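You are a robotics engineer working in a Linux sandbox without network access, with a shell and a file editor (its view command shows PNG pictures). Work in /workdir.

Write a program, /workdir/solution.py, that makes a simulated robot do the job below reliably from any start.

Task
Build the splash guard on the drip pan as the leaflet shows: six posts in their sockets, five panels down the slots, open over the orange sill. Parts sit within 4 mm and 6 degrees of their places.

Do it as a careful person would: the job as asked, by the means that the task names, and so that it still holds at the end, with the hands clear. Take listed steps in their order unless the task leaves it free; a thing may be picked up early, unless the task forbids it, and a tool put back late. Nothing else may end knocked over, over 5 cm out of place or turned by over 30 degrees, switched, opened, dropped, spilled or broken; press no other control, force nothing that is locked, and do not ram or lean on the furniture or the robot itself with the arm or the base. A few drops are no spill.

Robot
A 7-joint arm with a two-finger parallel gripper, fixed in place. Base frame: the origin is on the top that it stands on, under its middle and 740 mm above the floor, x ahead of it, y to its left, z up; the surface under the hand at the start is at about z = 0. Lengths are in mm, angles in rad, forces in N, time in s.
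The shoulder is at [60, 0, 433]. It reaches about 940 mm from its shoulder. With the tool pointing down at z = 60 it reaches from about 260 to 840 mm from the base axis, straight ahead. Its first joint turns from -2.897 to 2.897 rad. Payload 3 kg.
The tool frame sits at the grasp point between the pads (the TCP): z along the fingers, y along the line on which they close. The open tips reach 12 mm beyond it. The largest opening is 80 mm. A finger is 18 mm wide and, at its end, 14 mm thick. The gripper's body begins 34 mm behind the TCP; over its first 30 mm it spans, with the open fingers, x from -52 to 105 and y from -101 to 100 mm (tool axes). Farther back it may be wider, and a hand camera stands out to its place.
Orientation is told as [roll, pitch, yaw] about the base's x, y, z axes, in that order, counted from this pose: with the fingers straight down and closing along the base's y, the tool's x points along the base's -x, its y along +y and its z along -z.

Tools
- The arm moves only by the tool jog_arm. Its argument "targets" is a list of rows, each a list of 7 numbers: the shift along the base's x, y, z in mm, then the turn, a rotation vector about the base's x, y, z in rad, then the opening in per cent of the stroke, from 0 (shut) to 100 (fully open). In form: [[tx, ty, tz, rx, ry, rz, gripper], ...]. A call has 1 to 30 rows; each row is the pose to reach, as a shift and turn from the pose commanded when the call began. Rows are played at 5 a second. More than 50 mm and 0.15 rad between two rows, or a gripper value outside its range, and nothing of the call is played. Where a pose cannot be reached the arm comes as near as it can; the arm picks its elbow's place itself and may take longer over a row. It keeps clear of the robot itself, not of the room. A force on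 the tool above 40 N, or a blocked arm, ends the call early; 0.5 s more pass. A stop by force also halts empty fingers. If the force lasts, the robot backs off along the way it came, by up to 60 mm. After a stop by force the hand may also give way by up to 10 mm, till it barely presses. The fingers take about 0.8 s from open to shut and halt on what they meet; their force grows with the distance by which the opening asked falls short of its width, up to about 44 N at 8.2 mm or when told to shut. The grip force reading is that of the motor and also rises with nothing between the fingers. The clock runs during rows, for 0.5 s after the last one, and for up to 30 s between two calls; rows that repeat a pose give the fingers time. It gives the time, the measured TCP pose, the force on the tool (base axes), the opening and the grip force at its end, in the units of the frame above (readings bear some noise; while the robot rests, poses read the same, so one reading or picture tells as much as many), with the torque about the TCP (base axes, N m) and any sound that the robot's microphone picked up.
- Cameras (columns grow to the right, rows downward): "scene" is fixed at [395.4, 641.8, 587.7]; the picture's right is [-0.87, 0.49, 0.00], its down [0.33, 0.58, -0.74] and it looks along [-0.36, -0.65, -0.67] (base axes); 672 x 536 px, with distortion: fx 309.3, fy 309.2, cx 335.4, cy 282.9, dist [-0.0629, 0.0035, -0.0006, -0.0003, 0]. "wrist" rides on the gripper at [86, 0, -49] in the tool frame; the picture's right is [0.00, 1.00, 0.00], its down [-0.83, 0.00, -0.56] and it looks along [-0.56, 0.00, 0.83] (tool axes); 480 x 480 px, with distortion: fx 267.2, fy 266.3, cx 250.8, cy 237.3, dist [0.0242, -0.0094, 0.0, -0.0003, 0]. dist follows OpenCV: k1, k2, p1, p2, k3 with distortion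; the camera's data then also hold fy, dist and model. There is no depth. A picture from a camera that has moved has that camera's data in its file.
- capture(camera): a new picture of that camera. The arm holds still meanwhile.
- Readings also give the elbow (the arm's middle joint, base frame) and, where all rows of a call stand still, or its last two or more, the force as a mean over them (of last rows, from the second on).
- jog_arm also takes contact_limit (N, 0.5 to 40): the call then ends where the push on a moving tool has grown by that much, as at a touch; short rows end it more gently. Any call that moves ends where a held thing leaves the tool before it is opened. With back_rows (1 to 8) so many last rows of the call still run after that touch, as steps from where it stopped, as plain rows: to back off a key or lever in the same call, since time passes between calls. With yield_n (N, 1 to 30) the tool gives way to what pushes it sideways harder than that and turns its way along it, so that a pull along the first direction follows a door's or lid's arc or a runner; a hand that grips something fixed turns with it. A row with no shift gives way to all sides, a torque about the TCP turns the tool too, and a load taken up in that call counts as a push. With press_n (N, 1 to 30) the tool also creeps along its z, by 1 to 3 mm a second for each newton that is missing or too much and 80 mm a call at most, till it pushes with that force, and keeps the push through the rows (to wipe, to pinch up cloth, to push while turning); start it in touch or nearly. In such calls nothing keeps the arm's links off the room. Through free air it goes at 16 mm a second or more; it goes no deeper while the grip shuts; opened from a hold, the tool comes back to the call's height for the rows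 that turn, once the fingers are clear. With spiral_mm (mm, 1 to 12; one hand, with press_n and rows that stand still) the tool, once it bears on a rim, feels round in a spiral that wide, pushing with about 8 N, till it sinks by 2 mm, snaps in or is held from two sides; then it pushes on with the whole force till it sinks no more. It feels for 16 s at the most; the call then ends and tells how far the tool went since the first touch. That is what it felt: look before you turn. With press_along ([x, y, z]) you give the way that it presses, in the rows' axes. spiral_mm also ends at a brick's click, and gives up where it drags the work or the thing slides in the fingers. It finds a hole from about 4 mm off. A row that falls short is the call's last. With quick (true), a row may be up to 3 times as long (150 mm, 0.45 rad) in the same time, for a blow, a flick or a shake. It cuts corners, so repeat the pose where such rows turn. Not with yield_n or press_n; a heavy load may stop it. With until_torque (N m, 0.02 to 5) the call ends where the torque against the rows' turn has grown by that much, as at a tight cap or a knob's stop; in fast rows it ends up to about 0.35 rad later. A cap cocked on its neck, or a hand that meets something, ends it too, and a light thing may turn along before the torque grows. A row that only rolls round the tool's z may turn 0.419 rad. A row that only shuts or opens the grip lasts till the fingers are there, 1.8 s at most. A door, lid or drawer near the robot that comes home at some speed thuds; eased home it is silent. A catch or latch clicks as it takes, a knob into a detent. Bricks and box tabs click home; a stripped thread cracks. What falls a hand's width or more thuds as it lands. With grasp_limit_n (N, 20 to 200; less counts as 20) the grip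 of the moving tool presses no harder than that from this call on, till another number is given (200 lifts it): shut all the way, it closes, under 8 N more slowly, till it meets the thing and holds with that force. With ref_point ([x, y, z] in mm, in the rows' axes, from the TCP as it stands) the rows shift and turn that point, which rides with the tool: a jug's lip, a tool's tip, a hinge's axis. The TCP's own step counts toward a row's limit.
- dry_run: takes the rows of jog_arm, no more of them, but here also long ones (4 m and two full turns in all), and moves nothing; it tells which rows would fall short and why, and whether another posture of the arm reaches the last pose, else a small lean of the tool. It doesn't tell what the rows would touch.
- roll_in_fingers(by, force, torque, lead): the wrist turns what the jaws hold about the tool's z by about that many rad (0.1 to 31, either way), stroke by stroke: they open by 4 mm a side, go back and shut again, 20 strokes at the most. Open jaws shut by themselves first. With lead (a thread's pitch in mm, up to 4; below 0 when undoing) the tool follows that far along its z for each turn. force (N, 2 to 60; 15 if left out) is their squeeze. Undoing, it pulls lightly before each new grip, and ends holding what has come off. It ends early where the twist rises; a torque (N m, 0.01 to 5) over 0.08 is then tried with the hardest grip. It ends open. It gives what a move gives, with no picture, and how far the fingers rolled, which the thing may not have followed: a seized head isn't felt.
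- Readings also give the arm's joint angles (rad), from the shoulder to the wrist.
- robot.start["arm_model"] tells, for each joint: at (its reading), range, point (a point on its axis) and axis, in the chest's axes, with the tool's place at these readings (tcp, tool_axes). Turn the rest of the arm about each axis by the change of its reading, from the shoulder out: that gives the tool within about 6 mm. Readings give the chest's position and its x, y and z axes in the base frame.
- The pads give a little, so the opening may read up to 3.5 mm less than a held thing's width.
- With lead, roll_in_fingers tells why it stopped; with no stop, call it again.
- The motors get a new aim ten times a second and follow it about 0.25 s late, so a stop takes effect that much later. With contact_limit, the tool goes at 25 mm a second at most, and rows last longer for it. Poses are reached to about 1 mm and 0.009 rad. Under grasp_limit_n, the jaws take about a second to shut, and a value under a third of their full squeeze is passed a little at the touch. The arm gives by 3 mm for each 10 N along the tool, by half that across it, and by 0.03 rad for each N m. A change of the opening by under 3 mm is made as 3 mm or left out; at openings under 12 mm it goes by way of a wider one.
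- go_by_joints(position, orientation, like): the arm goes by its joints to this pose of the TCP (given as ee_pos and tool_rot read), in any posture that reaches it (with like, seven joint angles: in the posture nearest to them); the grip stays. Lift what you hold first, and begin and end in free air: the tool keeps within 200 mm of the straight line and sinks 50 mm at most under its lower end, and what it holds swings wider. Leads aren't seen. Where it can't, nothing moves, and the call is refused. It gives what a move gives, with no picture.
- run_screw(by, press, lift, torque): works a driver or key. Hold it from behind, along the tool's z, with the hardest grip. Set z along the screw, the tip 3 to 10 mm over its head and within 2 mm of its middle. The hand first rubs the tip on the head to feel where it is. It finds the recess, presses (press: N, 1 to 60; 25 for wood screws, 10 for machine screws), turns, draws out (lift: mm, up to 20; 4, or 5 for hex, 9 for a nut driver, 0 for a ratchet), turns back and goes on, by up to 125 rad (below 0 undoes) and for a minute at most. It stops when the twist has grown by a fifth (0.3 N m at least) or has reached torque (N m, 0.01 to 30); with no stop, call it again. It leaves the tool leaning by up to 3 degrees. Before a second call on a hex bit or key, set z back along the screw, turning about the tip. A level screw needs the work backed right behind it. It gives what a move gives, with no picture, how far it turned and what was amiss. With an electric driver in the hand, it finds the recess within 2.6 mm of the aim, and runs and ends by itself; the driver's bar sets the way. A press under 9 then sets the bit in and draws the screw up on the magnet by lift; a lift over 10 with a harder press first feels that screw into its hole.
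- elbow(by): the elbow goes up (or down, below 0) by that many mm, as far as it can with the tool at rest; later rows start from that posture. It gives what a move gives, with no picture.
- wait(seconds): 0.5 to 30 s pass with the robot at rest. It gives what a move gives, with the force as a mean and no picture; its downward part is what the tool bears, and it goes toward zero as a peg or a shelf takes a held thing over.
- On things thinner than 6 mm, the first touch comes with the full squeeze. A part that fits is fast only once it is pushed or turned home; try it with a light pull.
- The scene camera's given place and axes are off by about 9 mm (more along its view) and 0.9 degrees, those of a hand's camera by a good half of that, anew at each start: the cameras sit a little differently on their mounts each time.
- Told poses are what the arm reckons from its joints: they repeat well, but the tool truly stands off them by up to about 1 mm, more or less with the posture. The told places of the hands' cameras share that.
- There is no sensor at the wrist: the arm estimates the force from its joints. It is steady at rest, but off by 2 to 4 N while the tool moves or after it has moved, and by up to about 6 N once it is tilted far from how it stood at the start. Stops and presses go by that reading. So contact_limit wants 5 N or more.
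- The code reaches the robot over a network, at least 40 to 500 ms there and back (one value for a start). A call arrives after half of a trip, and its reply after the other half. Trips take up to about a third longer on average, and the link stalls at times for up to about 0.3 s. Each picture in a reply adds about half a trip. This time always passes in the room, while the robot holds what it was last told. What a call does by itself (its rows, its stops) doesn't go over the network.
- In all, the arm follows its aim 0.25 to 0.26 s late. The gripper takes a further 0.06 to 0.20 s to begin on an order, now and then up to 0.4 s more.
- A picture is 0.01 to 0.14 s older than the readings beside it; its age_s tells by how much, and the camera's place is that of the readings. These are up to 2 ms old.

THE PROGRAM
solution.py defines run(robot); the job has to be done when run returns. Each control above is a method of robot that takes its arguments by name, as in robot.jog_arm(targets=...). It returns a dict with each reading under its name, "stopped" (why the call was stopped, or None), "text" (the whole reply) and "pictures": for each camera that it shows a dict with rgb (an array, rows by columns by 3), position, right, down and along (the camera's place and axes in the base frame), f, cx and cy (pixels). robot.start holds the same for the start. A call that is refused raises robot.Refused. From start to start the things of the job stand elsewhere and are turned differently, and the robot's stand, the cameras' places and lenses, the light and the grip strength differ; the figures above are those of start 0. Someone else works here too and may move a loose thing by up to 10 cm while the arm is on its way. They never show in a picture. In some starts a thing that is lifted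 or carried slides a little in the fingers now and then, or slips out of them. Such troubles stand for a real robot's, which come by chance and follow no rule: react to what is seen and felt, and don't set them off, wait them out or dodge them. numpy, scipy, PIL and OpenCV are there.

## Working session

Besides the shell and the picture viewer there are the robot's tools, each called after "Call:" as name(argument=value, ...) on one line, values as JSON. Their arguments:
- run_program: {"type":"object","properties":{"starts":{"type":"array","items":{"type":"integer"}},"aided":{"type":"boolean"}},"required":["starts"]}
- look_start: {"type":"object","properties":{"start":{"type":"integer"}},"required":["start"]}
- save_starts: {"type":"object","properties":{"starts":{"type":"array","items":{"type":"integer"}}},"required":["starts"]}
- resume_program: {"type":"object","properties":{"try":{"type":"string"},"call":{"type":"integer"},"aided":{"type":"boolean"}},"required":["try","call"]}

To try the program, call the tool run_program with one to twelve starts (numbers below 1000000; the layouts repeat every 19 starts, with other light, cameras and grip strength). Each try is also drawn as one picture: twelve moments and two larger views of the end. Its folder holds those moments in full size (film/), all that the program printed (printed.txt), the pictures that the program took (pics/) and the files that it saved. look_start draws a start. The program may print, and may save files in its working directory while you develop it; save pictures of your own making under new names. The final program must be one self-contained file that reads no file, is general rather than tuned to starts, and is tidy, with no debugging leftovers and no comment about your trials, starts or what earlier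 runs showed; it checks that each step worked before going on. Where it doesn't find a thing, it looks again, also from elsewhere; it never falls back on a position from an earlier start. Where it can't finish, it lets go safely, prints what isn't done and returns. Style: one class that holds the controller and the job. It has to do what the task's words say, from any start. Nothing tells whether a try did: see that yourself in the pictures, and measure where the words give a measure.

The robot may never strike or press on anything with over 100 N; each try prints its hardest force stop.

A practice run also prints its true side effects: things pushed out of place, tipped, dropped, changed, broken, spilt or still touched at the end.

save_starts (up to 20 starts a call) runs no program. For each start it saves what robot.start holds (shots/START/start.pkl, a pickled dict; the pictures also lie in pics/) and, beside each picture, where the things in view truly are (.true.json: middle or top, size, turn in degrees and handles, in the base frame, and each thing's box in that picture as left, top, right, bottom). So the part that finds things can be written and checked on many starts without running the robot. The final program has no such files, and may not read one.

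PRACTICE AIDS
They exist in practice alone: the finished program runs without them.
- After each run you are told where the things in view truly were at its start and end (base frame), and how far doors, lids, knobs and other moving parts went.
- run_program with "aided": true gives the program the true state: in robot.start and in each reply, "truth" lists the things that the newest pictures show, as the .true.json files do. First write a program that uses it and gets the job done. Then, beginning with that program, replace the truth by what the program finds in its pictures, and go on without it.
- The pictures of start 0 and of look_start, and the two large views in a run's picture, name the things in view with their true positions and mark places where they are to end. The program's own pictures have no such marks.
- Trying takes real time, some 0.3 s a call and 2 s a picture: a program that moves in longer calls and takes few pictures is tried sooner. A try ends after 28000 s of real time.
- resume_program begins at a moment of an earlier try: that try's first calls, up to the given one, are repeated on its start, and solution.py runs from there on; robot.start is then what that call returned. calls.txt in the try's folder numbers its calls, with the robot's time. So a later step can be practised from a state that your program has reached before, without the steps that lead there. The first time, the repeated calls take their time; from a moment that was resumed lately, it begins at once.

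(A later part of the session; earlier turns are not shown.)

```bash
cd /workdir && cat src/20_vision.py
```

```text
# ---------------------------------------------------------------- pictures

def camera_frame(picture):
    axes = np.c_[picture["right"], picture["down"], picture["along"]]
    return pose(picture["position"], Rotation.from_matrix(axes).as_matrix())


def make_view(picture, mount=np.eye(4), mount_error=np.zeros(6)):
    """A picture with the frames of its camera and of what carries it, and the channels that tell the parts apart."""
    rgb, told = picture["rgb"].astype(np.float32), camera_frame(picture)
    matrix = np.array([[picture["f"], 0, picture["cx"]], [0, picture.get("fy", picture["f"]), picture["cy"]], [0, 0, 1]])
    red, green, blue = np.moveaxis(rgb, 2, 0)
    return Record(told=told, frame=nudged(told, mount_error), tool=told @ inverse(mount), matrix=matrix,
                  distortion=np.array(picture.get("dist", np.zeros(5)), float), rgb=rgb, gray=rgb.mean(2),
                  blue=blue - 0.75 * red, white=np.log(0.7 * blue + 0.3 * green + 10),
                  is_blue=((blue > 1.25 * red + 4) & (blue > 1.15 * green + 2)).astype(np.float32),
                  is_orange=((red > 1.55 * green + 6) & (red > 2.2 * blue) & (red > 60)).astype(np.float32))


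def project(view, points):
    local = (np.asarray(points, float) - view.frame[:3, 3]) @ view.frame[:3, :3]
    depth = np.maximum(local[..., 2], 1e-3)
    x, y = local[..., 0] / depth, local[..., 1] / depth
    r2 = np.minimum(x * x + y * y, 3.0)
    k1, k2, p1, p2, k3 = view.distortion
    radial = 1 + r2 * (k1 + r2 * (k2 + r2 * k3))
    u = x * radial + 2 * p1 * x * y + p2 * (r2 + 2 * x * x)
    v = y * radial + p1 * (r2 + 2 * y * y) + 2 * p2 * x * y
    return np.stack([view.matrix[0, 0] * u + view.matrix[0, 2], view.matrix[1, 1] * v + view.matrix[1, 2]], -1)


def rays(view, pixels):
    flat = cv2.undistortPoints(np.asarray(pixels, float).reshape(-1, 1, 2), view.matrix, view.distortion)[:, 0]
    return np.c_[flat, np.ones(len(flat))] @ view.frame[:3, :3].T


def on_plane(view, pixels, height):
    directions = rays(view, pixels)
    return view.frame[:3, 3] + directions * (height - view.frame[2, 3]) / np.minimum(directions[:, 2:], -1e-3)


def in_picture(view, pixels, border=3):
    size = np.array(view.gray.shape[::-1])
    return ((pixels > border) & (pixels < size - 1 - border)).all(-1)


def sample(image, pixels):
    """The image's values at a table of pixels."""
    pixels = pixels.astype(np.float32)
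    return cv2.remap(image, pixels[..., 0], pixels[..., 1], cv2.INTER_LINEAR, borderMode=cv2.BORDER_REPLICATE)


def plan_grid(frame, half_x, half_y, step):
    """Points of the frame's x-y plane, laid out as a picture."""
    x, y = np.meshgrid(np.arange(-half_x, half_x + step / 2, step), np.arange(-half_y, half_y + step / 2, step))
    return apply(frame, np.stack([x, y, np.zeros_like(x)], -1))


def rectify(view, image, grid):
    """The image as it lies on the grid's points, and where it covers them."""
    pixels = project(view, grid)
    return sample(image, pixels), in_picture(view, pixels, 1)


def match(image, template, floor):
    """Normalised correlation at each pixel; the floor keeps flat regions from scoring."""
    template = (template - template.mean()) / template.std()
    mean = cv2.blur(image, template.shape[::-1])
    variance = np.maximum(cv2.blur(image * image, template.shape[::-1]) - mean * mean, 0)
    return cv2.filter2D(image, -1, (template / template.size).astype(np.float32)) / np.sqrt(variance + floor ** 2)


def peaks(score, spacing, least, most):
    """The best local maxima, as (row, column)."""
    score, found = score.copy(), []
    while len(found) < most and score.max() > least:
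        row, column = np.unravel_index(score.argmax(), score.shape)
        found.append((row, column))
        cv2.circle(score, (int(column), int(row)), int(spacing), -1, -1)
    return found


def outline(points, tangents, outwards):
    """Samples of an edge: where it is, how it runs and which way leads from its bright side to its dark side."""
    return np.stack(np.broadcast_arrays(points, tangents, outwards), -2).reshape(-1, 3, 3).astype(float)


def segment(a, b, outward, count):
    a, b = np.asarray(a, float), np.asarray(b, float)
    return outline(a + np.outer((np.arange(count) + 0.5) / count, b - a), (b - a) / np.linalg.norm(b - a), outward)


def arc(radius, angles, height=0.0):
    return outline(radius * heading(angles) + UP * height, heading(np.asarray(angles) + np.pi / 2), heading(angles))


def moved(frame, edge):
    edge = edge @ frame[:3, :3].T
    edge[:, 0] += frame[:3, 3]
    return edge


def find_edges(view, image, edge, reach, contrast):
    """Where the picture shows each sample of the edge: pixels, normals and which were found.

    In an image of several channels any change of colour counts, whichever side is the brighter.
    """
    pixels = project(view, edge[:, 0])
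    run = project(view, edge[:, 0] + 0.1 * edge[:, 1]) - pixels
    normals = run[:, ::-1] * (1, -1) / (np.linalg.norm(run, axis=1, keepdims=True) + 1e-9)
    side = ((project(view, edge[:, 0] + 0.1 * edge[:, 2]) - pixels) * normals).sum(1, keepdims=True)
    normals = np.where(side < 0, -normals, normals)
    offsets = np.arange(-reach - 1.5, reach + 1.6, 0.25)
    profile = sample(image, pixels[:, None] + offsets[:, None] * normals[:, None])
    drop = -4 * ndimage.gaussian_filter1d(profile, 2.5, axis=1, order=1, mode="nearest")
    if image.ndim == 3:
        drop = np.sqrt((drop ** 2).mean(2))
    best = 6 + (drop * (1 - 0.4 * (offsets / reach) ** 2))[:, 6:-6].argmax(1)
    rows = np.arange(len(edge))
    for _ in range(3):
        best += (drop[rows, best + 1] > drop[rows, best]).astype(int) - (drop[rows, best - 1] > drop[rows, best])
    before, peak, after = drop[rows, best - 1], drop[rows, best], drop[rows, best + 1]
    offset = offsets[best] + 0.25 * np.clip(0.5 * (before - after) / np.minimum(before - 2 * peak + after, -1e-6), -1, 1)
    pixels = pixels + offset[:, None] * normals
    return pixels, normals, (peak > contrast) & (np.abs(offset) < reach) & in_picture(view, pixels)


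def fit_edges(view, image, edge, frame, spread, reaches, contrast=2.0):
    """Moves the frame till its edge lies on the picture's.

    spread tells how far each of its six freedoms is expected to be off. Returns the frame and, for each
    sample of the edge, whether the picture bears it out.
    """
    spread = np.r_[spread, 0.3]
    change = np.zeros(7)
    for reach in reaches:
        pixels, normals, found = find_edges(view, image, moved(nudged(frame, change * spread), edge), reach, contrast)

        def misses(trial):
            seen = project(view, apply(nudged(frame, trial * spread), edge[:, 0]))
            return ((seen - pixels) * normals).sum(1) + trial[6] * spread[6]

        def residuals(trial):
            miss = misses(trial)[found] / 0.5
            scale = max(reach / 2, 1.0)
            return np.r_[np.sign(miss) * scale * np.sqrt(np.log1p((miss / scale) ** 2)), trial]

        change = least_squares(residuals, change, max_nfev=12).x
    return nudged(frame, change * spread), found & (np.abs(misses(change)) < 0.9)


# ---------------------------------------------------------------- the pan
# Its frame lies in the middle of the rim's plane; socket k is at k * 60 degrees, the sill between sockets 5 and 0.

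SOCKETS = [upright(SOCKET_CIRCLE * heading(k * np.pi / 3), k * np.pi / 3) for k in range(6)]
SOCKET_PLACES = np.array([socket[:3, 3] for socket in SOCKETS])
DISC_SAMPLES = 32
DISCS = np.concatenate([moved(socket, arc(DISC_RADIUS, np.arange(DISC_SAMPLES) * 2 * np.pi / DISC_SAMPLES))
                        for socket in SOCKETS])


def disc_scores(view, grid, step):
    """How much each grid point looks like a white disc with a dark hole."""
    flat, covered = rectify(view, np.log(view.gray + 10), grid)
    radius = np.linalg.norm(plan_grid(pose(), 16, 16, step), axis=2)
    template = cv2.GaussianBlur(((radius < DISC_RADIUS) & (radius > 7)).astype(np.float32), (0, 0), 1.5 / step)
    return match(flat, template, 0.12) * covered


def sill_scores(view, frame):
    """For each side of the pan, the share of it that is orange."""
    shares = np.linspace(0.25, 0.75, 9)[:, None, None]
    points = SOCKET_PLACES * (1 - shares) + np.roll(SOCKET_PLACES, 1, 0) * shares + 10 * UP
    pixels = project(view, apply(frame, points))
    return (sample(cv2.dilate(view.is_orange, np.ones((3, 3))), pixels) * in_picture(view, pixels)).mean(0)


def search_pan(view, centre, half, slack, with_posts=False):
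    """The pan's rough frame from its sockets, or the posts in them, and its sill; or None."""
    step = 2.0
    grid = plan_grid(pose((centre[0], centre[1], RIM_Z)), half, half, step)
    score = disc_scores(view, grid, step)
    found = [(grid[spot], score[spot]) for spot in peaks(score, 20 / step, 0.3, 40)]
    if with_posts:
        tops = spot_post_tops(view, (centre[0], centre[1], RIM_Z + POST_BODY), half, 16, 1.5)
        found += [(top[:3, 3] - POST_BODY * UP, mark) for top, mark in tops]
    if len(found) < 3:
        return None
    places, marks = map(np.array, zip(*found))
    best, best_mark = None, 0.0
    for a in places:
        for b in places[np.abs(np.linalg.norm(places - a, axis=1) - SOCKET_CIRCLE) < slack]:
            yaw = math.atan2(*(b - a)[1::-1]) - 2 * np.pi / 3
            frame = upright((a + b) / 2 - SOCKET_CIRCLE * math.cos(np.pi / 6) * heading(yaw + np.pi / 6), yaw)
            distances = np.linalg.norm(apply(frame, SOCKET_PLACES)[:, None] - places, axis=2)
            near, nearest = distances.min(1) < 1.5 * slack, distances.argmin(1)
            if near.sum() < 3:
                continue
            frame = align(SOCKET_PLACES[near], places[nearest[near]])
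            sill = sill_scores(view, frame)
            mark = marks[nearest[near]].sum() + 2 * sill.max()
            if sill.max() > 0.5 and mark > best_mark:
                best, best_mark = frame @ upright((0, 0, 0), sill.argmax() * np.pi / 3), mark
    return best


def align(model, seen, weights=None):
    """The upright frame that lays the model's points on those seen."""
    middles = [np.average(points, 0, weights) for points in (model, seen)]
    a, b = (model - middles[0]) @ (1, 1j, 0), (seen - middles[1]) @ (1, 1j, 0)
    yaw = np.angle(np.average(b * a.conj(), weights=weights))
    return upright(middles[1] - turn(UP * yaw) @ middles[0], yaw)


def spot_sockets(view, frame, half):
    """The sockets that show near where the frame has them: their numbers and pixels."""
    numbers, pixels = [], []
    for k, socket in enumerate(SOCKETS):
        grid = plan_grid(frame @ socket, half + 16, half + 16, 1.0)
        score = disc_scores(view, grid, 1.0)[16:-16, 16:-16]
        for spot in peaks(score, 1, 0.45, 1):
            pixel = project(view, grid[16:-16, 16:-16][spot])
            if in_picture(view, pixel, 8):
                numbers.append(k)
                pixels.append(pixel)
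    return numbers, np.array(pixels).reshape(-1, 2)


def disc_samples(numbers):
    return DISCS.reshape(6, DISC_SAMPLES, 3, 3)[list(numbers)].reshape(-1, 3, 3)


FINGER_TIPS = np.concatenate([segment((9, side * 42, FINGER_TIP), (9, side * 49, FINGER_TIP), (0, 0, -1), 30)
                              for side in (-1, 1)])


def fit_mount(views, frame):
    """The hand camera's mounting error and the pan's frame, from views of the sockets and the open fingers."""
    spread = np.array([6, 6, 10, 0.012, 0.012, 0.012, 50, 50, 0.05, 0.004, 0.004, 0.3, 0.3, 3.0])
    spotted = [spot_sockets(view, frame, 26) for view in views]
    sights = [(view, numbers, pixels) for view, (numbers, pixels) in zip(views, spotted) if len(numbers) >= 2]
    if len(sights) < 3:
        return None

    def place(trial):
        for view in views:
            view.frame = nudged(view.told, trial[:6] * spread[:6])
        return nudged(frame, trial[6:12] * spread[6:12])

    def centre_misses(trial):
        pan = place(trial)
        return np.concatenate([(project(view, apply(pan, SOCKET_PLACES[numbers])) - pixels).ravel()
                               for view, numbers, pixels in sights] + [0.5 * trial])

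    def edges(trial):
        """Each edge with its view, its image, and by how many pixels it seems shifted."""
        pan, (bloom, tip_shift) = place(trial), trial[12:] * spread[12:]
        return ([(view, view.gray, moved(pan, disc_samples(numbers)), bloom) for view, numbers, _ in sights]
                + [(views[0], fingers, moved(views[0].tool, FINGER_TIPS), tip_shift)])

    def edge_misses(trial):
        misses = [((project(view, edge[:, 0]) - pixels) * normals).sum(1)[found] + shift
                  for (view, _, edge, shift), (pixels, normals, found) in zip(edges(trial), seen)]
        return np.concatenate(misses + [0.3 * trial])

    fingers = np.mean([view.gray for view in views], 0)
    change = least_squares(centre_misses, np.zeros(len(spread)), loss="soft_l1").x
    for tip_reach, loss in ((15.0, "soft_l1"), (4.0, "cauchy")):
        seen = [find_edges(view, image, edge, tip_reach if image is fingers else 2.5, 3.0)
                for view, image, edge, _ in edges(change)]
        result = least_squares(edge_misses, change, loss=loss, f_scale=0.4)
        change = result.x
    if np.percentile(np.abs(result.fun), 75) > 0.7:
        return None
    return change[:6] * spread[:6], place(change)


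# ---------------------------------------------------------------- posts
# A post's frame lies in the middle of its top, z up along it, x through one of its three slots.

THIRDS = [upright((0, 0, 0), k * 2 * np.pi / 3) for k in range(3)]


def post_top_outline():
    lip = math.sqrt(POST_RADIUS ** 2 - NOTCH_HALF ** 2)
    first = math.asin(NOTCH_HALF / POST_RADIUS) + 0.12
    third = np.concatenate([arc(POST_RADIUS - 0.1, np.linspace(first, 2 * np.pi / 3 - first, 10)),
                            segment((4, NOTCH_HALF, 0), (lip - 0.7, NOTCH_HALF, 0), (0, -1, 0), 6),
                            segment((4, -NOTCH_HALF, 0), (lip - 0.7, -NOTCH_HALF, 0), (0, 1, 0), 6),
                            segment((CORE_RADIUS, -2, 0), (CORE_RADIUS, 2, 0), (1, 0, 0), 3)])
    return np.concatenate([moved(frame, third) for frame in THIRDS])


POST_TOP = post_top_outline()


def post_top_template(yaw, step):
    points = plan_grid(upright((0, 0, 0), -yaw), 14, 14, step)
    depth = POST_RADIUS - np.linalg.norm(points, axis=2)
    for frame in THIRDS:
        local = apply(frame, points)
        depth = np.minimum(depth, np.maximum(CORE_RADIUS - local[..., 0], np.abs(local[..., 1]) - NOTCH_HALF))
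    return np.clip(0.5 + depth / (1.5 * step), 0, 1)


def spot_post_tops(view, centre, half, most, step=1.0):
    """Frames and marks of the post tops that show at the centre's height around it, best first."""
    grid = plan_grid(pose(centre), half + 14, half + 14, step)
    flat, covered = rectify(view, np.maximum(view.blue, 0), grid)
    yaws = np.arange(20) * np.pi / 30
    scores = np.array([match(flat, post_top_template(yaw, step), 4.0) for yaw in yaws]) * covered
    inner = round(14 / step)
    scores, grid = scores[:, inner:-inner, inner:-inner], grid[inner:-inner, inner:-inner]
    best = scores.max(0)
    return [(upright(grid[spot], yaws[scores[:, spot[0], spot[1]].argmax()]), best[spot])
            for spot in peaks(best, 24 / step, 0.5, most)]


def fit_post_top(view, frame):
    """The top's exact frame at the given height, and the share of its outline that shows."""
    frame, borne = fit_edges(view, view.blue, POST_TOP, frame, (3, 3, 0.01, 1e-4, 1e-4, 0.2), (3.0, 2.0, 1.5), 1.5)
    return frame, borne.mean()


def search_holder(views, centre, half):
    """The frame of the holder's grid of posts (x either way along it) and the share of them that shows blue."""
    step = 6.0
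    grid = plan_grid(pose((centre[0], centre[1], 0)), half, half, step)
    blue, seen = 0.0, 0.5
    for view in views:
        for height in (40, 56, 72, 88, 104):
            flat, covered = rectify(view, cv2.blur(view.is_blue, (3, 3)), grid + height * UP)
            blue, seen = blue + flat * covered, seen + covered
    columns = (blue / seen).astype(np.float32)
    best = (0.0, None)
    for yaw in np.arange(0, np.pi, np.pi / 60):
        offsets = HOLDER_GRID @ turn(UP * yaw)[:2, :2].T / step
        score = np.mean([ndimage.shift(columns, -offset[::-1], order=1) for offset in offsets], 0)
        if score.max() > best[0]:
            best = (score.max(), upright(grid[np.unravel_index(score.argmax(), score.shape)], yaw))
    return best[1], best[0]
```

```bash
cd /workdir && cat src/22_panel.py src/23_held.py src/25_kinds.py; cat dev/footer.py dev/build.sh dev/ld.py dev/t_held.py dev/br.sh; ls dev runs
```

```text
# ---------------------------------------------------------------- panels
# A panel's frame lies in the middle of its top edge, x along it, z up.

HALVES = [upright((0, 0, 0), k * np.pi) for k in range(2)]
EDGE_HALF = PANEL_LENGTH / 2 - PANEL_CHAMFER
PANEL_TOP = np.concatenate([segment((-EDGE_HALF + 2, side * PANEL_THICK / 2, 0), (EDGE_HALF - 2, side * PANEL_THICK / 2, 0),
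                                    (0, side, 0), 24) for side in (-1, 1)])


def spot_panel_tops(view, frame, half_x, half_y, most):
    """Frames and marks of the bright top edges that lie about along the frame's x, best first."""
    step = 0.75
    offsets = plan_grid(pose(), PANEL_LENGTH / 2 + 6, 6, step)
    template = (np.clip((PANEL_THICK / 2 - np.abs(offsets[..., 1])) / step + 0.5, 0, 1)
                * np.clip((PANEL_LENGTH / 2 - 1 - np.abs(offsets[..., 0])) / step + 0.5, 0, 1))
    rows, columns = np.array(template.shape) // 2
    found = []
    for yaw in np.radians(np.arange(-4.5, 4.6, 1.5)):
        turned = frame @ upright((0, 0, 0), yaw)
        grid = plan_grid(turned, half_x + columns * step, half_y + rows * step, step)
        flat, covered = rectify(view, view.white, grid)
        ridge = cv2.morphologyEx(flat, cv2.MORPH_TOPHAT, np.ones((11, 1)))
        score = (match(np.minimum(ridge, 0.2), template, 0.015) * covered)[rows:-rows, columns:-columns]
        grid, best = grid[rows:-rows, columns:-columns], score.argmax(1)
        for row, _ in peaks(score.max(1, keepdims=True), 15 / step, 0.35, most + 2):
            found.append((pose(grid[row, best[row]], turned[:3, :3]), score[row, best[row]]))
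    tops = []
    for top, mark in sorted(found, key=lambda item: -item[1]):
        if all(abs((top[:3, 3] - other[:3, 3]) @ frame[:3, 1]) > 15 for other, _ in tops):
            tops.append((top, mark))
    return tops[:most]


def fit_panel_top(view, frame):
    """The top edge's exact line at the given height, and the share of its outline that shows."""
    frame, borne = fit_edges(view, view.white, PANEL_TOP, frame, (0.01, 2, 0.01, 1e-4, 1e-4, 0.03), (2.5, 1.5), 0.02)
    return frame, borne.mean()


# ---------------------------------------------------------------- a part in the fingers
# An outline here is a list of edges that count equally, however many samples each has.

def post_silhouette(eye):
    """A post's outline as seen from above and aside: its flanks, the near rim of its shoulder and its top."""
    facing = math.atan2(eye[1], eye[0])
    grazing = math.acos(min(POST_RADIUS / np.hypot(*eye[:2]), 1.0))
    flanks = [segment(POST_RADIUS * heading(angle) - 28 * UP, POST_RADIUS * heading(angle) - (POST_BODY - 2) * UP,
                      heading(angle), 14) for angle in (facing - grazing, facing + grazing)]
    angles = facing + np.linspace(-1.15, 1.15, 25)
    shoulder = arc(POST_RADIUS, angles[np.abs((angles + np.pi / 3) % (2 * np.pi / 3) - np.pi / 3) > 0.36], -POST_BODY)
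    return [np.concatenate(flanks), shoulder, POST_TOP[::2]]


def panel_silhouette(eye):
    """The narrow faces that a panel turns to an eye in its plane: their long edges, and the corners across them."""
    end, side = math.copysign(1.0, eye[0]), np.array([0.0, PANEL_THICK / 2, 0.0])
    foot = np.array([end * PANEL_LENGTH / 2, 0, PANEL_CHAMFER - PANEL_HEIGHT])
    neck = np.array([end * PANEL_LENGTH / 2, 0, -PANEL_CHAMFER])
    crown = np.array([end * EDGE_HALF, 0, 0])
    if abs(eye[0]) > PANEL_LENGTH / 2 + 12:
        runs, corners = [(foot, foot + 20 * UP, 6), (foot + 20 * UP, neck, 8), (crown, crown * 0.75, 5)], [[foot], [neck, crown]]
    else:
        runs, corners = [(crown, -crown, 26)], [[crown], [-crown]]
    sides = [np.concatenate([segment(a + way * side, b + way * side, way * side / side[1], count) for a, b, count in runs])
             for way in (-1, 1)]
    return sides + [np.concatenate([segment(corner - 0.6 * side, corner + 0.6 * side, (1, 0, 0), 3) for corner in group])
                    for group in corners]


def best_slide(view, edge, weights, contrast, breadth, random):
    """The tool's frame after the slide between the pads that lays the edge (in tool axes) best on the picture's."""
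    image = np.log(cv2.GaussianBlur(view.rgb, (0, 0), 0.8) + 15)
    spread = np.array([4 * breadth, 0.5, 5 * breadth, 0.004, 0.13 * breadth ** 2, 0.003])
    kept = np.zeros((1, 6))
    for width, count, reach in ((1.0, 12000, 3.0), (0.25, 4000, 2.5), (0.1, 2000, 2.0), (0.04, 1000, 1.5)):
        scatter = width * random.normal(size=(count, 6)) * random.uniform(0.2, 1.3, (count, 1))
        trials = np.vstack([kept, kept[random.integers(len(kept), size=count)] + scatter])
        spins = view.tool[:3, :3] @ turn(trials[:, 3:] * spread[3:])
        shifts = apply(view.tool, trials[:, :3] * spread[:3])
        on, along = (project(view, points @ spins.transpose(0, 2, 1) + shifts[:, None])
                     for points in (edge[:, 0], edge[:, 0] + 0.1 * edge[:, 1]))
        across = reach * (along - on)[..., ::-1] * (1, -1) / (np.linalg.norm(along - on, axis=2, keepdims=True) + 1e-9)
        steps = np.linalg.norm(sample(image, on - across) - sample(image, on + across), axis=2)
        marks = steps / (steps + contrast) @ weights - 0.02 * np.linalg.norm(trials, axis=1)
        kept = trials[np.argsort(-marks)[:50]]
    return nudged(view.tool, kept[0] * spread)


def fit_held(view, kind, held):
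    """A part's frame in the tool's after it may have slid, and the share of its outline that shows there."""
    def outline_in_tool(frame):
        edges = [moved(frame, edge) for edge in kind.silhouette(apply(inverse(view.tool @ held), view.frame[:3, 3]))]
        edges = [edge for edge in edges if in_picture(view, project(view, apply(view.tool, edge[:, 0])), 10).any()] or edges
        return np.concatenate(edges), np.concatenate([[1 / len(edge) / len(edges)] * len(edge) for edge in edges])

    def refine(frame):
        edge, weights = outline_in_tool(frame)
        tool, borne = fit_edges(view, view.rgb, edge, view.tool, (1.5, 1, 1.5, 0.01, 0.015, 0.004), (2.5, 1.5), 1.2)
        return inverse(view.tool) @ tool @ frame, borne @ weights

    random, (best, best_share) = np.random.default_rng(0), refine(held)
    for breadth in (0.25, 0.5, 1.0, 1.0):
        if best_share > 0.84:
            break
        slide = inverse(view.tool) @ best_slide(view, *outline_in_tool(held), kind.contrast, breadth, random)
        frame, share = refine(slide @ held)
        if share > best_share + 0.08:
            best, best_share = frame, share
    return best, best_share


def locate_disc(view, frame, half):
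    """The frame of the empty socket that shows within half of the given one, or None."""
    grid = plan_grid(frame, half + 16, half + 16, 1.0)
    for spot in peaks(disc_scores(view, grid, 1.0)[16:-16, 16:-16], 1, 0.35, 1):
        disc, borne = fit_edges(view, view.gray, disc_samples([0]) - outline(SOCKET_PLACES[0], 0, 0),
                                pose(grid[16:-16, 16:-16][spot], frame[:3, :3]), (2, 2, 0.01, 1e-4, 1e-4, 1e-4), (2.5, 1.5), 3)
        if borne.mean() > 0.7:
            return disc
    return None


def locate_post(view, frame, half):
    """The frame of the post whose top shows within half of the given one, or None."""
    for top, _ in spot_post_tops(view, frame[:3, 3], half, 1):
        top, share = fit_post_top(view, top)
        if share > 0.5:
            return min((top @ third for third in THIRDS), key=lambda turned: gap(turned, frame)[1])
    return None


def locate_panel(view, frame, half):
    """The frame of the panel whose top edge shows within half of the given one's line, or None."""
    for top, mark in spot_panel_tops(view, frame, 1, half, 1):
        top, share = fit_panel_top(view, top)
        if share > 0.5 and mark > 0.5:
            return shifted(top, top[:3, 0] * ((frame[:3, 3] - top[:3, 3]) @ top[:3, 0]))
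    return None


# ---------------------------------------------------------------- the two kinds of part

def post_kind():
    styles = [(yaw, tilt) for tilt in np.radians([0, 12, -12, 22, -22, 32, 42]) for yaw in (np.pi / 3, 0.0)]
    ring = POST_RADIUS * heading(np.arange(8) * np.pi / 4)
    return Record(name="post", turns=THIRDS, thickness=2 * POST_RADIUS, opening=44.0, entry=POST_FOOT,
                  seats=[socket @ pose(UP * POST_BODY) for socket in SOCKETS],
                  grasps=[third @ hand_pose(-12 * UP, yaw, tilt) for yaw, tilt in styles for third in THIRDS],
                  grasp_costs=np.repeat([6 * abs(tilt) + 2 * (tilt < 0) + 0.5 * (yaw == 0) for yaw, tilt in styles], 3),
                  points=np.vstack([ring - depth * UP for depth in (0, 20, 40, 60)]),
                  lowest=np.array([-(POST_BODY + POST_FOOT) * UP]),
                  drops=(0.0,), hover=62.0, step_back=30.0, step_aside=0.0,
                  locate=locate_post, silhouette=post_silhouette, contrast=0.5, stock=[], placed=set())


def panel_kind():
    styles = [(0, 0), (18, 0), (-18, 0), (34, 0), (-34, 0), (18, 15), (34, 15), (18, 30), (34, 30), (34, 42), (52, 32), (52, 44), (54, 55)]
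    middles = (SOCKET_PLACES[:-1] + SOCKET_PLACES[1:]) / 2
    return Record(name="panel", turns=HALVES, thickness=PANEL_THICK, opening=26.0, entry=POST_BODY,
                  seats=[upright(middle + UP * PANEL_HEIGHT, (k + 2) * np.pi / 3) for k, middle in enumerate(middles)],
                  grasps=[half @ hand_pose((offset, 0, -9), 0.0, math.radians(tilt)) for offset, tilt in styles for half in HALVES],
                  grasp_costs=np.repeat([abs(offset) / 12 + tilt / 10 for offset, tilt in styles], 2),
                  points=np.array([(x, 0, -z) for x in np.linspace(-0.5, 0.5, 11) * PANEL_LENGTH for z in (0, 20, 40)]),
                  lowest=np.array([(end * PANEL_LENGTH / 2, 0, -PANEL_HEIGHT) for end in (-1, 1)]),
                  drops=(0.0, 10.0, 20.0, 30.0), hover=107.0, step_back=0.0, step_aside=40.0,
                  locate=locate_panel, silhouette=panel_silhouette, contrast=0.15, stock=[], placed=set())




import pickle as _pk, time as _tm, traceback as _tb
class _Spy:
    def __init__(s, robot):
        s._r = robot; s.start = robot.start; s.Refused = robot.Refused; s._log = [('start', {}, dict(robot.start))]; s._n = 0; s._notes = []
    def __getattr__(s, name):
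        def f(**kw):
            try: r = getattr(s._r, name)(**kw)
            except s.Refused as e:
                print(f'  #REFUSED {name} {np.round(kw.get("like",[]),2)} {e}'); raise
            s._n += 1; s._log.append((name, kw, dict(r)))
            if 'ee_pos' in r:
                x = ''
                if name == 'go_by_joints': x = f" dq={np.abs(np.array(kw['like'])-r['joint angles']).max():.2f}"
                odd = [l for l in r['text'].split('\n') if any(w in l for w in ('leant', 'sound', 'heard', 'short', 'slid', 'left'))]
                print(f"  #{s._n} {name[:3]} t={r['time']} p={r['ee_pos']} F={r['wrist_force']} w={r['gripper_width']} q={np.round(r['joint angles'],2).tolist()}{x} {(r['stopped'] or '')[:60]}")
                if odd: print('ODD', s._n, odd)
            else:
                print(f"  #{s._n} {name} {r['text'] if name!='capture' else kw}")
                if r.get('would fall short'): print('DRY', s._n, r['text'][:150])
            return r
        return f
def _trace(spy):
    G = GuardBuilder
    def wrap(owner, name, say):
        get, put = (globals().get, globals().__setitem__) if owner is None else (lambda n: getattr(owner, n, None), lambda n, v: setattr(owner, n, v))
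        old = get(name)
        if old is None: return
        def new(*a, **k):
            before = {x: getattr(a[0], x) for x in ('pan', 'board')} if owner else None
            r = old(*a, **k)
            try:
                t = say(r, before, *a, **k)
                if t: print(f'{name}@{spy._n}', t)
            except Exception: print(_tb.format_exc())
            return r
        put(name, new)
    r1 = lambda x: np.round(np.asarray(x, float), 1).tolist()
    def rel(a, b):
        d = inverse(a) @ b; return f'{r1(d[:3,3])} {r1(np.degrees(turn_vector(d[:3,:3])))}'
    def held(r, _, view, kind, h):
        spy._notes.append(('held', spy._n, h, r[0])); low = np.array([0, 0, -90.])
        return f'top {r1(r[0][:3,3]-h[:3,3])} low {r1(apply(r[0],low)-apply(h,low))} share {r[1]:.2f} tilt {np.degrees(np.arctan2(h[0,2],-h[2,2])):.0f} x {h[0,3]:.0f}'
    def loc(r, _, view, frame, half):
        if __import__('sys')._getframe(2).f_code.co_name in ('fetch', 'install'): return 'NONE' if r is None else rel(frame, r)
    wrap(None, 'fit_held', held)
    wrap(None, 'locate_post', loc); wrap(None, 'locate_panel', loc)
    wrap(G, 'calibrate', lambda r, b, s: print('mount', s.mount_error.round(4).tolist(), s.pan[:3,3].round(2), np.degrees(yaw_of(s.pan))))
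    wrap(G, 'sight_corners', lambda r, b, s, *a: ' '.join(f'{k}:{r1((p-apply(s.pan,SOCKET_PLACES[k]))[:2])}' for k, p in r.items()) or 'none')
    wrap(G, 'find_pan', lambda r, b, s, *a: rel(b['pan'], s.pan))
    for n in ('survey_holder', 'survey_rack'): wrap(G, n, lambda r, b, s, *a: str([r1((inverse(s.board) @ f)[:2,3]) for f in r]))
    wrap(G, 'press_home', lambda r, b, s, *a: f'{r:.1f}'); wrap(G, 'insert', lambda r, b, s, *a: 'OUT' if r is None else f'proud {r:.1f}'); wrap(G, 'put_back', lambda *a: 'done'); wrap(G, 'inspect', lambda r, b, s: f'{s.posts.placed} {s.panels.placed}')
    def done(r, b, s, kind, number):
        spy._notes.append(('installed', spy._n, kind.name, number, s.pan)); return f'== {kind.name} {number} r={s.reach_to(s.seat(kind, number)):.0f}'
    wrap(G, 'install', done)
_run = run
def run(robot):
    np.set_printoptions(suppress=True, precision=3, linewidth=200)
    spy = _Spy(robot); _trace(spy); t = _tm.process_time()
    try: _run(spy)
    except Exception: print(_tb.format_exc())
    finally: _pk.dump(spy._log, open('log.pkl', 'wb')); _pk.dump(spy._notes, open('notes.pkl', 'wb'))
    print('cpu', round(_tm.process_time() - t)); print(' ' * 3000)
cd /workdir; cat src/[123]* ${1:-src/4*} dev/footer.py > solution.py; python3 -c "import ast;ast.parse(open('solution.py').read())"
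import pickle,sys,glob
sys.path.insert(0,'/workdir/dev')
from mont import mont
exec(''.join(open(f).read() for f in sorted(glob.glob('/workdir/src/[12]*.py'))))
np.set_printoptions(suppress=True,precision=2,linewidth=200)
def tool_of(r): return pose(r["ee_pos"], Rotation.from_euler("xyz", r["tool_rot"]).as_matrix() @ DOWNWARD)
def rundir(run,start=None): return glob.glob(f'/workdir/runs/{int(run):03d}_start{"*" if start is None else start}')[0]
def load(run,start=None): return pickle.load(open(rundir(run,start)+'/log.pkl','rb'))
def mount_of(run,start=None):
    l=[l for l in open(rundir(run,start)+'/printed.txt') if l.startswith('mount')][0]
    return np.array(eval(l[l.index('['):l.index(']')+1]))
def shots(L):
    out={}; last=L[0][2]
    for n,(name,kw,r) in enumerate(L):
        if 'ee_pos' in r: last=r
        if name=='capture': out[n]=(r['pictures'][kw['camera']],tool_of(last),last['gripper_width'],r.get('truth'))
    return out
def bgr(pic,g=1.3): return np.clip(pic['rgb'][:,:,::-1].astype(float)*g,0,255).astype(np.uint8).copy()

def mnt(L): return inverse(tool_of(L[0][2]))@camera_frame(L[0][2]['pictures']['wrist'])
def calib(run,start):
    """mount error and pan by the present fit_mount, on the run's first four wrist views after the start"""
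    L=load(run,start); S=shots(L); l=[l for l in open(rundir(run,start)+'/printed.txt') if l.startswith('mount')][0]
    w=l[l.index(']')+1:].replace('[','').replace(']','').split(); pan=upright([float(x) for x in w[:3]],np.radians(float(w[3])))
    n0=[n for n in S if n+6 in S and n+2 in S and n+4 in S and abs(L[n-1][2]['joint angles'][0]-L[n+5][2]['joint angles'][0])<0.3][0]
    return fit_mount([make_view(S[n][0],mnt(L)) for n in range(n0,n0+7,2)],pan)
import os; os.environ['OMP_NUM_THREADS']='1'; os.environ['OPENBLAS_NUM_THREADS']='1'
exec(open('/workdir/dev/ld.py').read().replace("'/workdir/src/[12]*.py'","'/workdir/src/[12]*.py'"))
import time
from multiprocessing import Pool
want=sys.argv[1]; NP=int(sys.argv[2]); runs=[tuple(map(int,a.split(':'))) for a in sys.argv[3:]]
jobs=[]
for run,st in runs:
    L=load(run,st); S=shots(L); m=(mnt(L),calib(run,st)[0]); print(st,m[1][:3],m[1][3:]*1e3,mount_of(run,st)[:3],mount_of(run,st)[3:]*1e3)
    for note in pickle.load(open(rundir(run,st)+'/notes.pkl','rb')):
        if note[0]=='held':
            pic,tool,w,T=S[note[1]]
            if (w>15)==(want=='post'): jobs.append((run,st,note[1],pic,tool,T,m,note[2]))
def f(j):
    run,st,n,pic,tool,T,m,h=j
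    view=make_view(pic,*m); tool=view.tool; h=h.copy(); h[1,3]=0; sil,c,mid,low=(post_silhouette,0.5,-51,-102) if want=='post' else (panel_silhouette,0.15,-40,-80)
    K=Record(silhouette=sil,contrast=c); t=time.process_time(); fr,sh=fit_held(view,K,h); t=time.process_time()-t
    cs=[np.array(x['centre']) for x in (T or []) if want in x['name']]
    tr=''
    if cs:
        c0=min(cs,key=lambda p:np.linalg.norm(p-tool[:3,3])); tr=apply(inverse(tool@fr),c0)-(0,0,mid); tr=(fr[:3,:3]@tr).round(1)
    rng=np.random.default_rng(n); errs=[]
    for k in range(NP):
        p=pose(rng.uniform(-1,1,3)*(4,0,5),turn([0,rng.uniform(-.12,.12),0]))
        f2,s2=fit_held(view,K,p@fr); e=apply(f2,(0,0,low))-apply(fr,(0,0,low)); errs.append(f'{e[0]:.1f}/{e[2]:.0f}({s2:.1f})')
    d=fr@inverse(h)
    return f'{st:2d} {n:3d} tilt {np.degrees(np.arctan2(h[0,2],-h[2,2])):3.0f} d {(fr[:3,3]-h[:3,3]).round(1)} rot {np.degrees(turn_vector(d[:3,:3])).round(1)} sh {sh:.2f} truth {tr} | '+' '.join(errs)+f' {t:.1f}s'
with Pool(2) as p: print('\n'.join(p.map(f,jobs)))
# brief of a run: only the unusual lines
for d in "$@"; do echo "=== $d"; grep -v -e '^  #' -e '^\s*$' runs/$d/printed.txt | python3 -c "
import sys,re
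for l in sys.stdin:
    l=l.rstrip()
    if l.startswith('fit_held'):
        v=[float(x) for x in re.findall(r'-?\d+\.\d+',l)]
        if max(map(abs,v[:6]))<2.5 and v[6]>0.7: continue
    if l.startswith('sight_corners') and 'none' not in l and max(abs(float(x)) for x in re.findall(r'-?\d+\.\d+',l))<4: continue
    if l.startswith('locate_') and 'NONE' not in l and max(abs(float(x)) for x in re.findall(r'-?\d+\.\d+',l))<2.5: continue
    if l.startswith('insert') and 'proud' in l and abs(float(l.split()[-1]))<2.5: continue
    if l.startswith('install'): print(l.split('@')[1].split()[0]+l.split()[2][1],end=' '); continue
    if l.startswith(('mount','cpu','find_pan','inspect')): continue
    if l.startswith('survey'): print(l.split()[0],l.count('[')-1,end='; '); continue
    print(l[:130])
"; done
dev:
ba.py
ba0.py
base.py
br.sh
build.sh
cam.py
e1.py
e2.py
e3.py
e4.py
e5.py
e6.py
ed.py
footer.py
h4.py
heldpics.py
job1.py
kin.py
ld.py
mont.py
off.py
old_21_held.py
ov.py
p1.py
p2.py
refs.py
replay.py
room.py
sim.py
slides.py
t1.py
t_held.py
tri.py

runs:
002_start11
003_start14
004_start14
005_start11
006_start7
007_start11
008_start14
008_start7
009_start11
009_start14
009_start2
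010_start14
011_start14
012_start14
012_start2
012_start6
013_start19
013_start20
013_start21
013_start24
013_start25
013_start33
017_start33
018_start33
019_start21
019_start22
019_start23
019_start24
019_start25
019_start26
019_start27
019_start52
```

```bash
cd /workdir; cat dev/ed.py; time python3 dev/t_held.py panel 2 19:22 19:25 2>&1 | cut -c1-170
```

```text
def edit(p,*pairs):
    s=open(p).read()
    for a,b in pairs:
        if isinstance(a,tuple):
            i=s.index(a[0]); j=s.index(a[1],i) if a[1] else len(s); s=s[:i]+b+s[j:]
        else:
            assert a in s,(p,a); s=s.replace(a,b)
    open(p,'w').write(s)
22 [-0.15  0.92 -3.31] [-1.25  3.46  1.34] [-0.14  0.92 -3.31] [-1.2  3.3  1.5]
25 [ 1.01  5.1  11.32] [-4.21 -2.33  4.08] [-0.84  5.16 11.24] [ -4.   11.5 -15.9]
22 148 tilt  -0 d [-0.3  0.3  0. ] rot [-0.1 -0.3  0. ] sh 0.86 truth [-0.4 -0.3 -0.9] | 2.6/1(0.9) 2.9/2(0.9) 0.0s
22 152 tilt  -1 d [-1.2 -0.  -0.5] rot [-0.1 -1.2  0.2] sh 0.86 truth [-0.6 -0.2  0.7] | 1.0/-2(0.8) -1.5/5(0.9) 0.2s
22 167 tilt  -0 d [-0.   0.2  1.8] rot [-0.1  2.1  0. ] sh 0.92 truth [-1.6 -1.1 -2.4] | -0.1/0(0.9) -0.0/0(0.9) 0.6s
22 172 tilt  -2 d [ 0.4  0.2 -0.9] rot [-0.   0.1 -0.1] sh 0.85 truth [-1.8 -0.8 -1.2] | -3.8/-0(0.9) 0.3/-0(0.9) 0.0s
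22 174 tilt   2 d [ 0.5  0.  -0.9] rot [-0.1 -0.3  0. ] sh 0.90 truth [-0.9 -0.1 -0.8] | 0.1/-1(0.9) 4.2/3(1.0) 0.0s
22 190 tilt  -0 d [-0.4  0.1  0.4] rot [-0.1 -0.4  0. ] sh 0.90 truth [-0.8 -0.4 -1.5] | -0.4/4(0.9) 0.6/-2(0.9) 0.0s
22 195 tilt  -0 d [0.  0.  0.4] rot [-0.  -0.2  0.1] sh 0.92 truth [-0.7 -0.5 -0.7] | -7.7/1(0.9) 1.1/-3(0.9) 0.3s
22 210 tilt   0 d [ 0.3  0.3 -0.7] rot [-0.2  0.  -0.1] sh 0.89 truth [-0.1 -0.9 -0.3] | 3.3/-0(0.9) -0.1/0(0.9) 0.0s
22 215 tilt   0 d [-0.3  0.3  0.4] rot [0.  0.1 0. ] sh 0.88 truth [ 0.3 -0.9  0.5] | -0.6/4(0.9) -0.1/0(0.9) 0.0s
22 230 tilt   0 d [-1.6  0.3 -1. ] rot [ 0.1 -0.3 -0. ] sh 0.97 truth [-0.3 -1.  -0.5] | 0.3/4(0.9) 0.9/3(0.9) 0.2s
22 234 tilt   0 d [-0.   0.1  0.3] rot [0.  0.1 0.1] sh 0.95 truth [-0.6 -0.2 -0.4] | -0.1/-2(0.9) -6.0/3(0.8) 0.0s
25 148 tilt  -0 d [-0.5  0.3 -0.1] rot [-0.3 -0.3  0.1] sh 0.92 truth [ 0.9 -0.5  0.4] | -0.0/0(0.9) 13.1/2(0.8) 0.0s
25 152 tilt   0 d [-0.1  0.1  0.1] rot [-0.3 -0.   0.4] sh 0.95 truth [ 0.6 -0.5 -0. ] | 0.0/-0(1.0) 2.9/1(1.0) 0.2s
25 167 tilt   0 d [ 1.8  0.2 -0.6] rot [-0.1  0.1  0.3] sh 0.96 truth [-0.5 -0.7  0.3] | -2.4/1(0.9) 0.0/-1(1.0) 0.2s
25 172 tilt   0 d [ 4.  -0.2  0. ] rot [0.2 0.  1. ] sh 0.94 truth [-3.1  0.2  1.2] | -2.9/-1(0.9) 1.1/-0(0.9) 0.2s
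25 187 tilt   0 d [ 2.2  0.2 -0.5] rot [-0.1  0.   0.3] sh 1.00 truth [-0.9 -0.3  0.8] | -0.1/-2(0.9) 9.0/-2(0.9) 0.2s
25 195 tilt   0 d [-0.3 -0.3 -0.2] rot [-0.1 -0.8  0.9] sh 0.91 truth [0.4 1.7 0.8] | 1.2/1(0.9) 2.6/-1(0.9) 0.0s
25 213 tilt   0 d [ 3.3  0.2 -0.5] rot [ 0.1 -0.   0.4] sh 0.96 truth [-0.1 -1.1  0.8] | 1.4/-2(1.0) 0.7/-0(1.0) 0.2s
25 218 tilt   0 d [-0.2 -0.3  0.9] rot [-0.3  0.1  1.1] sh 0.99 truth [ 0.6  0.1 -0.1] | 6.4/2(1.0) -5.9/-2(0.9) 0.2s
25 233 tilt  42 d [-2.5 -0.2  0.5] rot [-0.4 -0.6  0.2] sh 0.97 truth [-1.3 -0.8 -3.9] | 0.0/-3(0.9) -0.0/-4(0.9) 0.2s
25 237 tilt  44 d [-0.  -0.2 -0.1] rot [-1.2  0.   0.2] sh 0.95 truth [-1.4 -0.8 -1.7] | 5.2/-1(0.9) -0.6/-6(0.9) 0.0s
real	0m8.633s
user	0m13.847s
sys	0m1.201s
```

```bash
cd /workdir && time python3 dev/t_held.py post 2 19:22 2>&1 | cut -c1-170; sh dev/build.sh
```

```text
22 [-0.15  0.92 -3.31] [-1.25  3.46  1.34] [-0.14  0.92 -3.31] [-1.2  3.3  1.5]
22  22 tilt   0 d [ 1.1  0.1 -1. ] rot [ 0.1 -0.6 -0. ] sh 0.74 truth [ 0.  -0.4  0.7] | -0.0/-0(0.8) 0.4/2(0.7) 1.5s
22  27 tilt   1 d [-0.1  0.1 -0. ] rot [-0.1  0.1 -0. ] sh 0.96 truth [-0.5 -0.9  1. ] | 0.1/-0(1.0) -0.1/0(1.0) 0.0s
22  42 tilt  -0 d [ 1.  0. -1.] rot [-0.2 -0.5  0. ] sh 0.83 truth [-0.6 -0.8  0.6] | -0.1/0(0.9) -0.3/1(0.8) 1.5s
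22  47 tilt   0 d [ 0.2  0.1 -0.1] rot [0.1 0.  0.1] sh 0.84 truth [-0.9 -0.6  0.6] | -3.4/3(0.8) 0.0/0(0.8) 1.4s
22  62 tilt   0 d [ 0.5  0.1 -0.8] rot [-0.1 -0.3  0.1] sh 0.94 truth [-0.6 -0.6  0.1] | 0.0/-0(1.0) -0.0/0(1.0) 0.0s
22  67 tilt   0 d [-0.5 -0.   0.2] rot [-0.2  0.2  0. ] sh 0.94 truth [ 0.2 -0.1  0.7] | 0.1/-0(0.9) 0.1/-0(0.9) 0.0s
22  83 tilt  -0 d [ 0.3  0.1 -0.8] rot [-0.1 -0.1  0. ] sh 0.68 truth [-0.  -0.8  0.4] | -5.8/0(0.7) 2.1/-0(0.7) 1.4s
22  87 tilt  -1 d [-0.2  0.1  0.2] rot [0.  0.1 0. ] sh 0.64 truth [-0.8 -0.4  0.5] | 2.5/-4(0.6) -0.1/0(0.6) 1.4s
22 102 tilt  12 d [ 1.2  0.1 -1. ] rot [ 0.1 -0.5 -0. ] sh 0.90 truth [-0.6 -0.5  0.4] | -4.2/4(0.9) -0.1/0(0.9) 0.0s
22 107 tilt  12 d [ 0.2  0.  -0.2] rot [-0.2  0.  -0.1] sh 0.74 truth [-0.7 -0.3  0.4] | -0.0/0(0.8) -0.1/0(0.8) 1.4s
22 123 tilt  12 d [ 0.4  0.1 -0.7] rot [-0.  -0.1  0. ] sh 0.88 truth [-0.3 -0.3 -0.2] | 0.1/-0(0.9) -0.1/0(0.9) 0.0s
22 128 tilt  12 d [ 0.2  0.2 -0.1] rot [ 0. -0.  0.] sh 0.84 truth [-0.  -0.4  0.2] | 0.0/-0(0.8) -1.3/3(0.8) 0.0s
real	0m16.492s
user	0m29.460s
sys	0m1.742s
```

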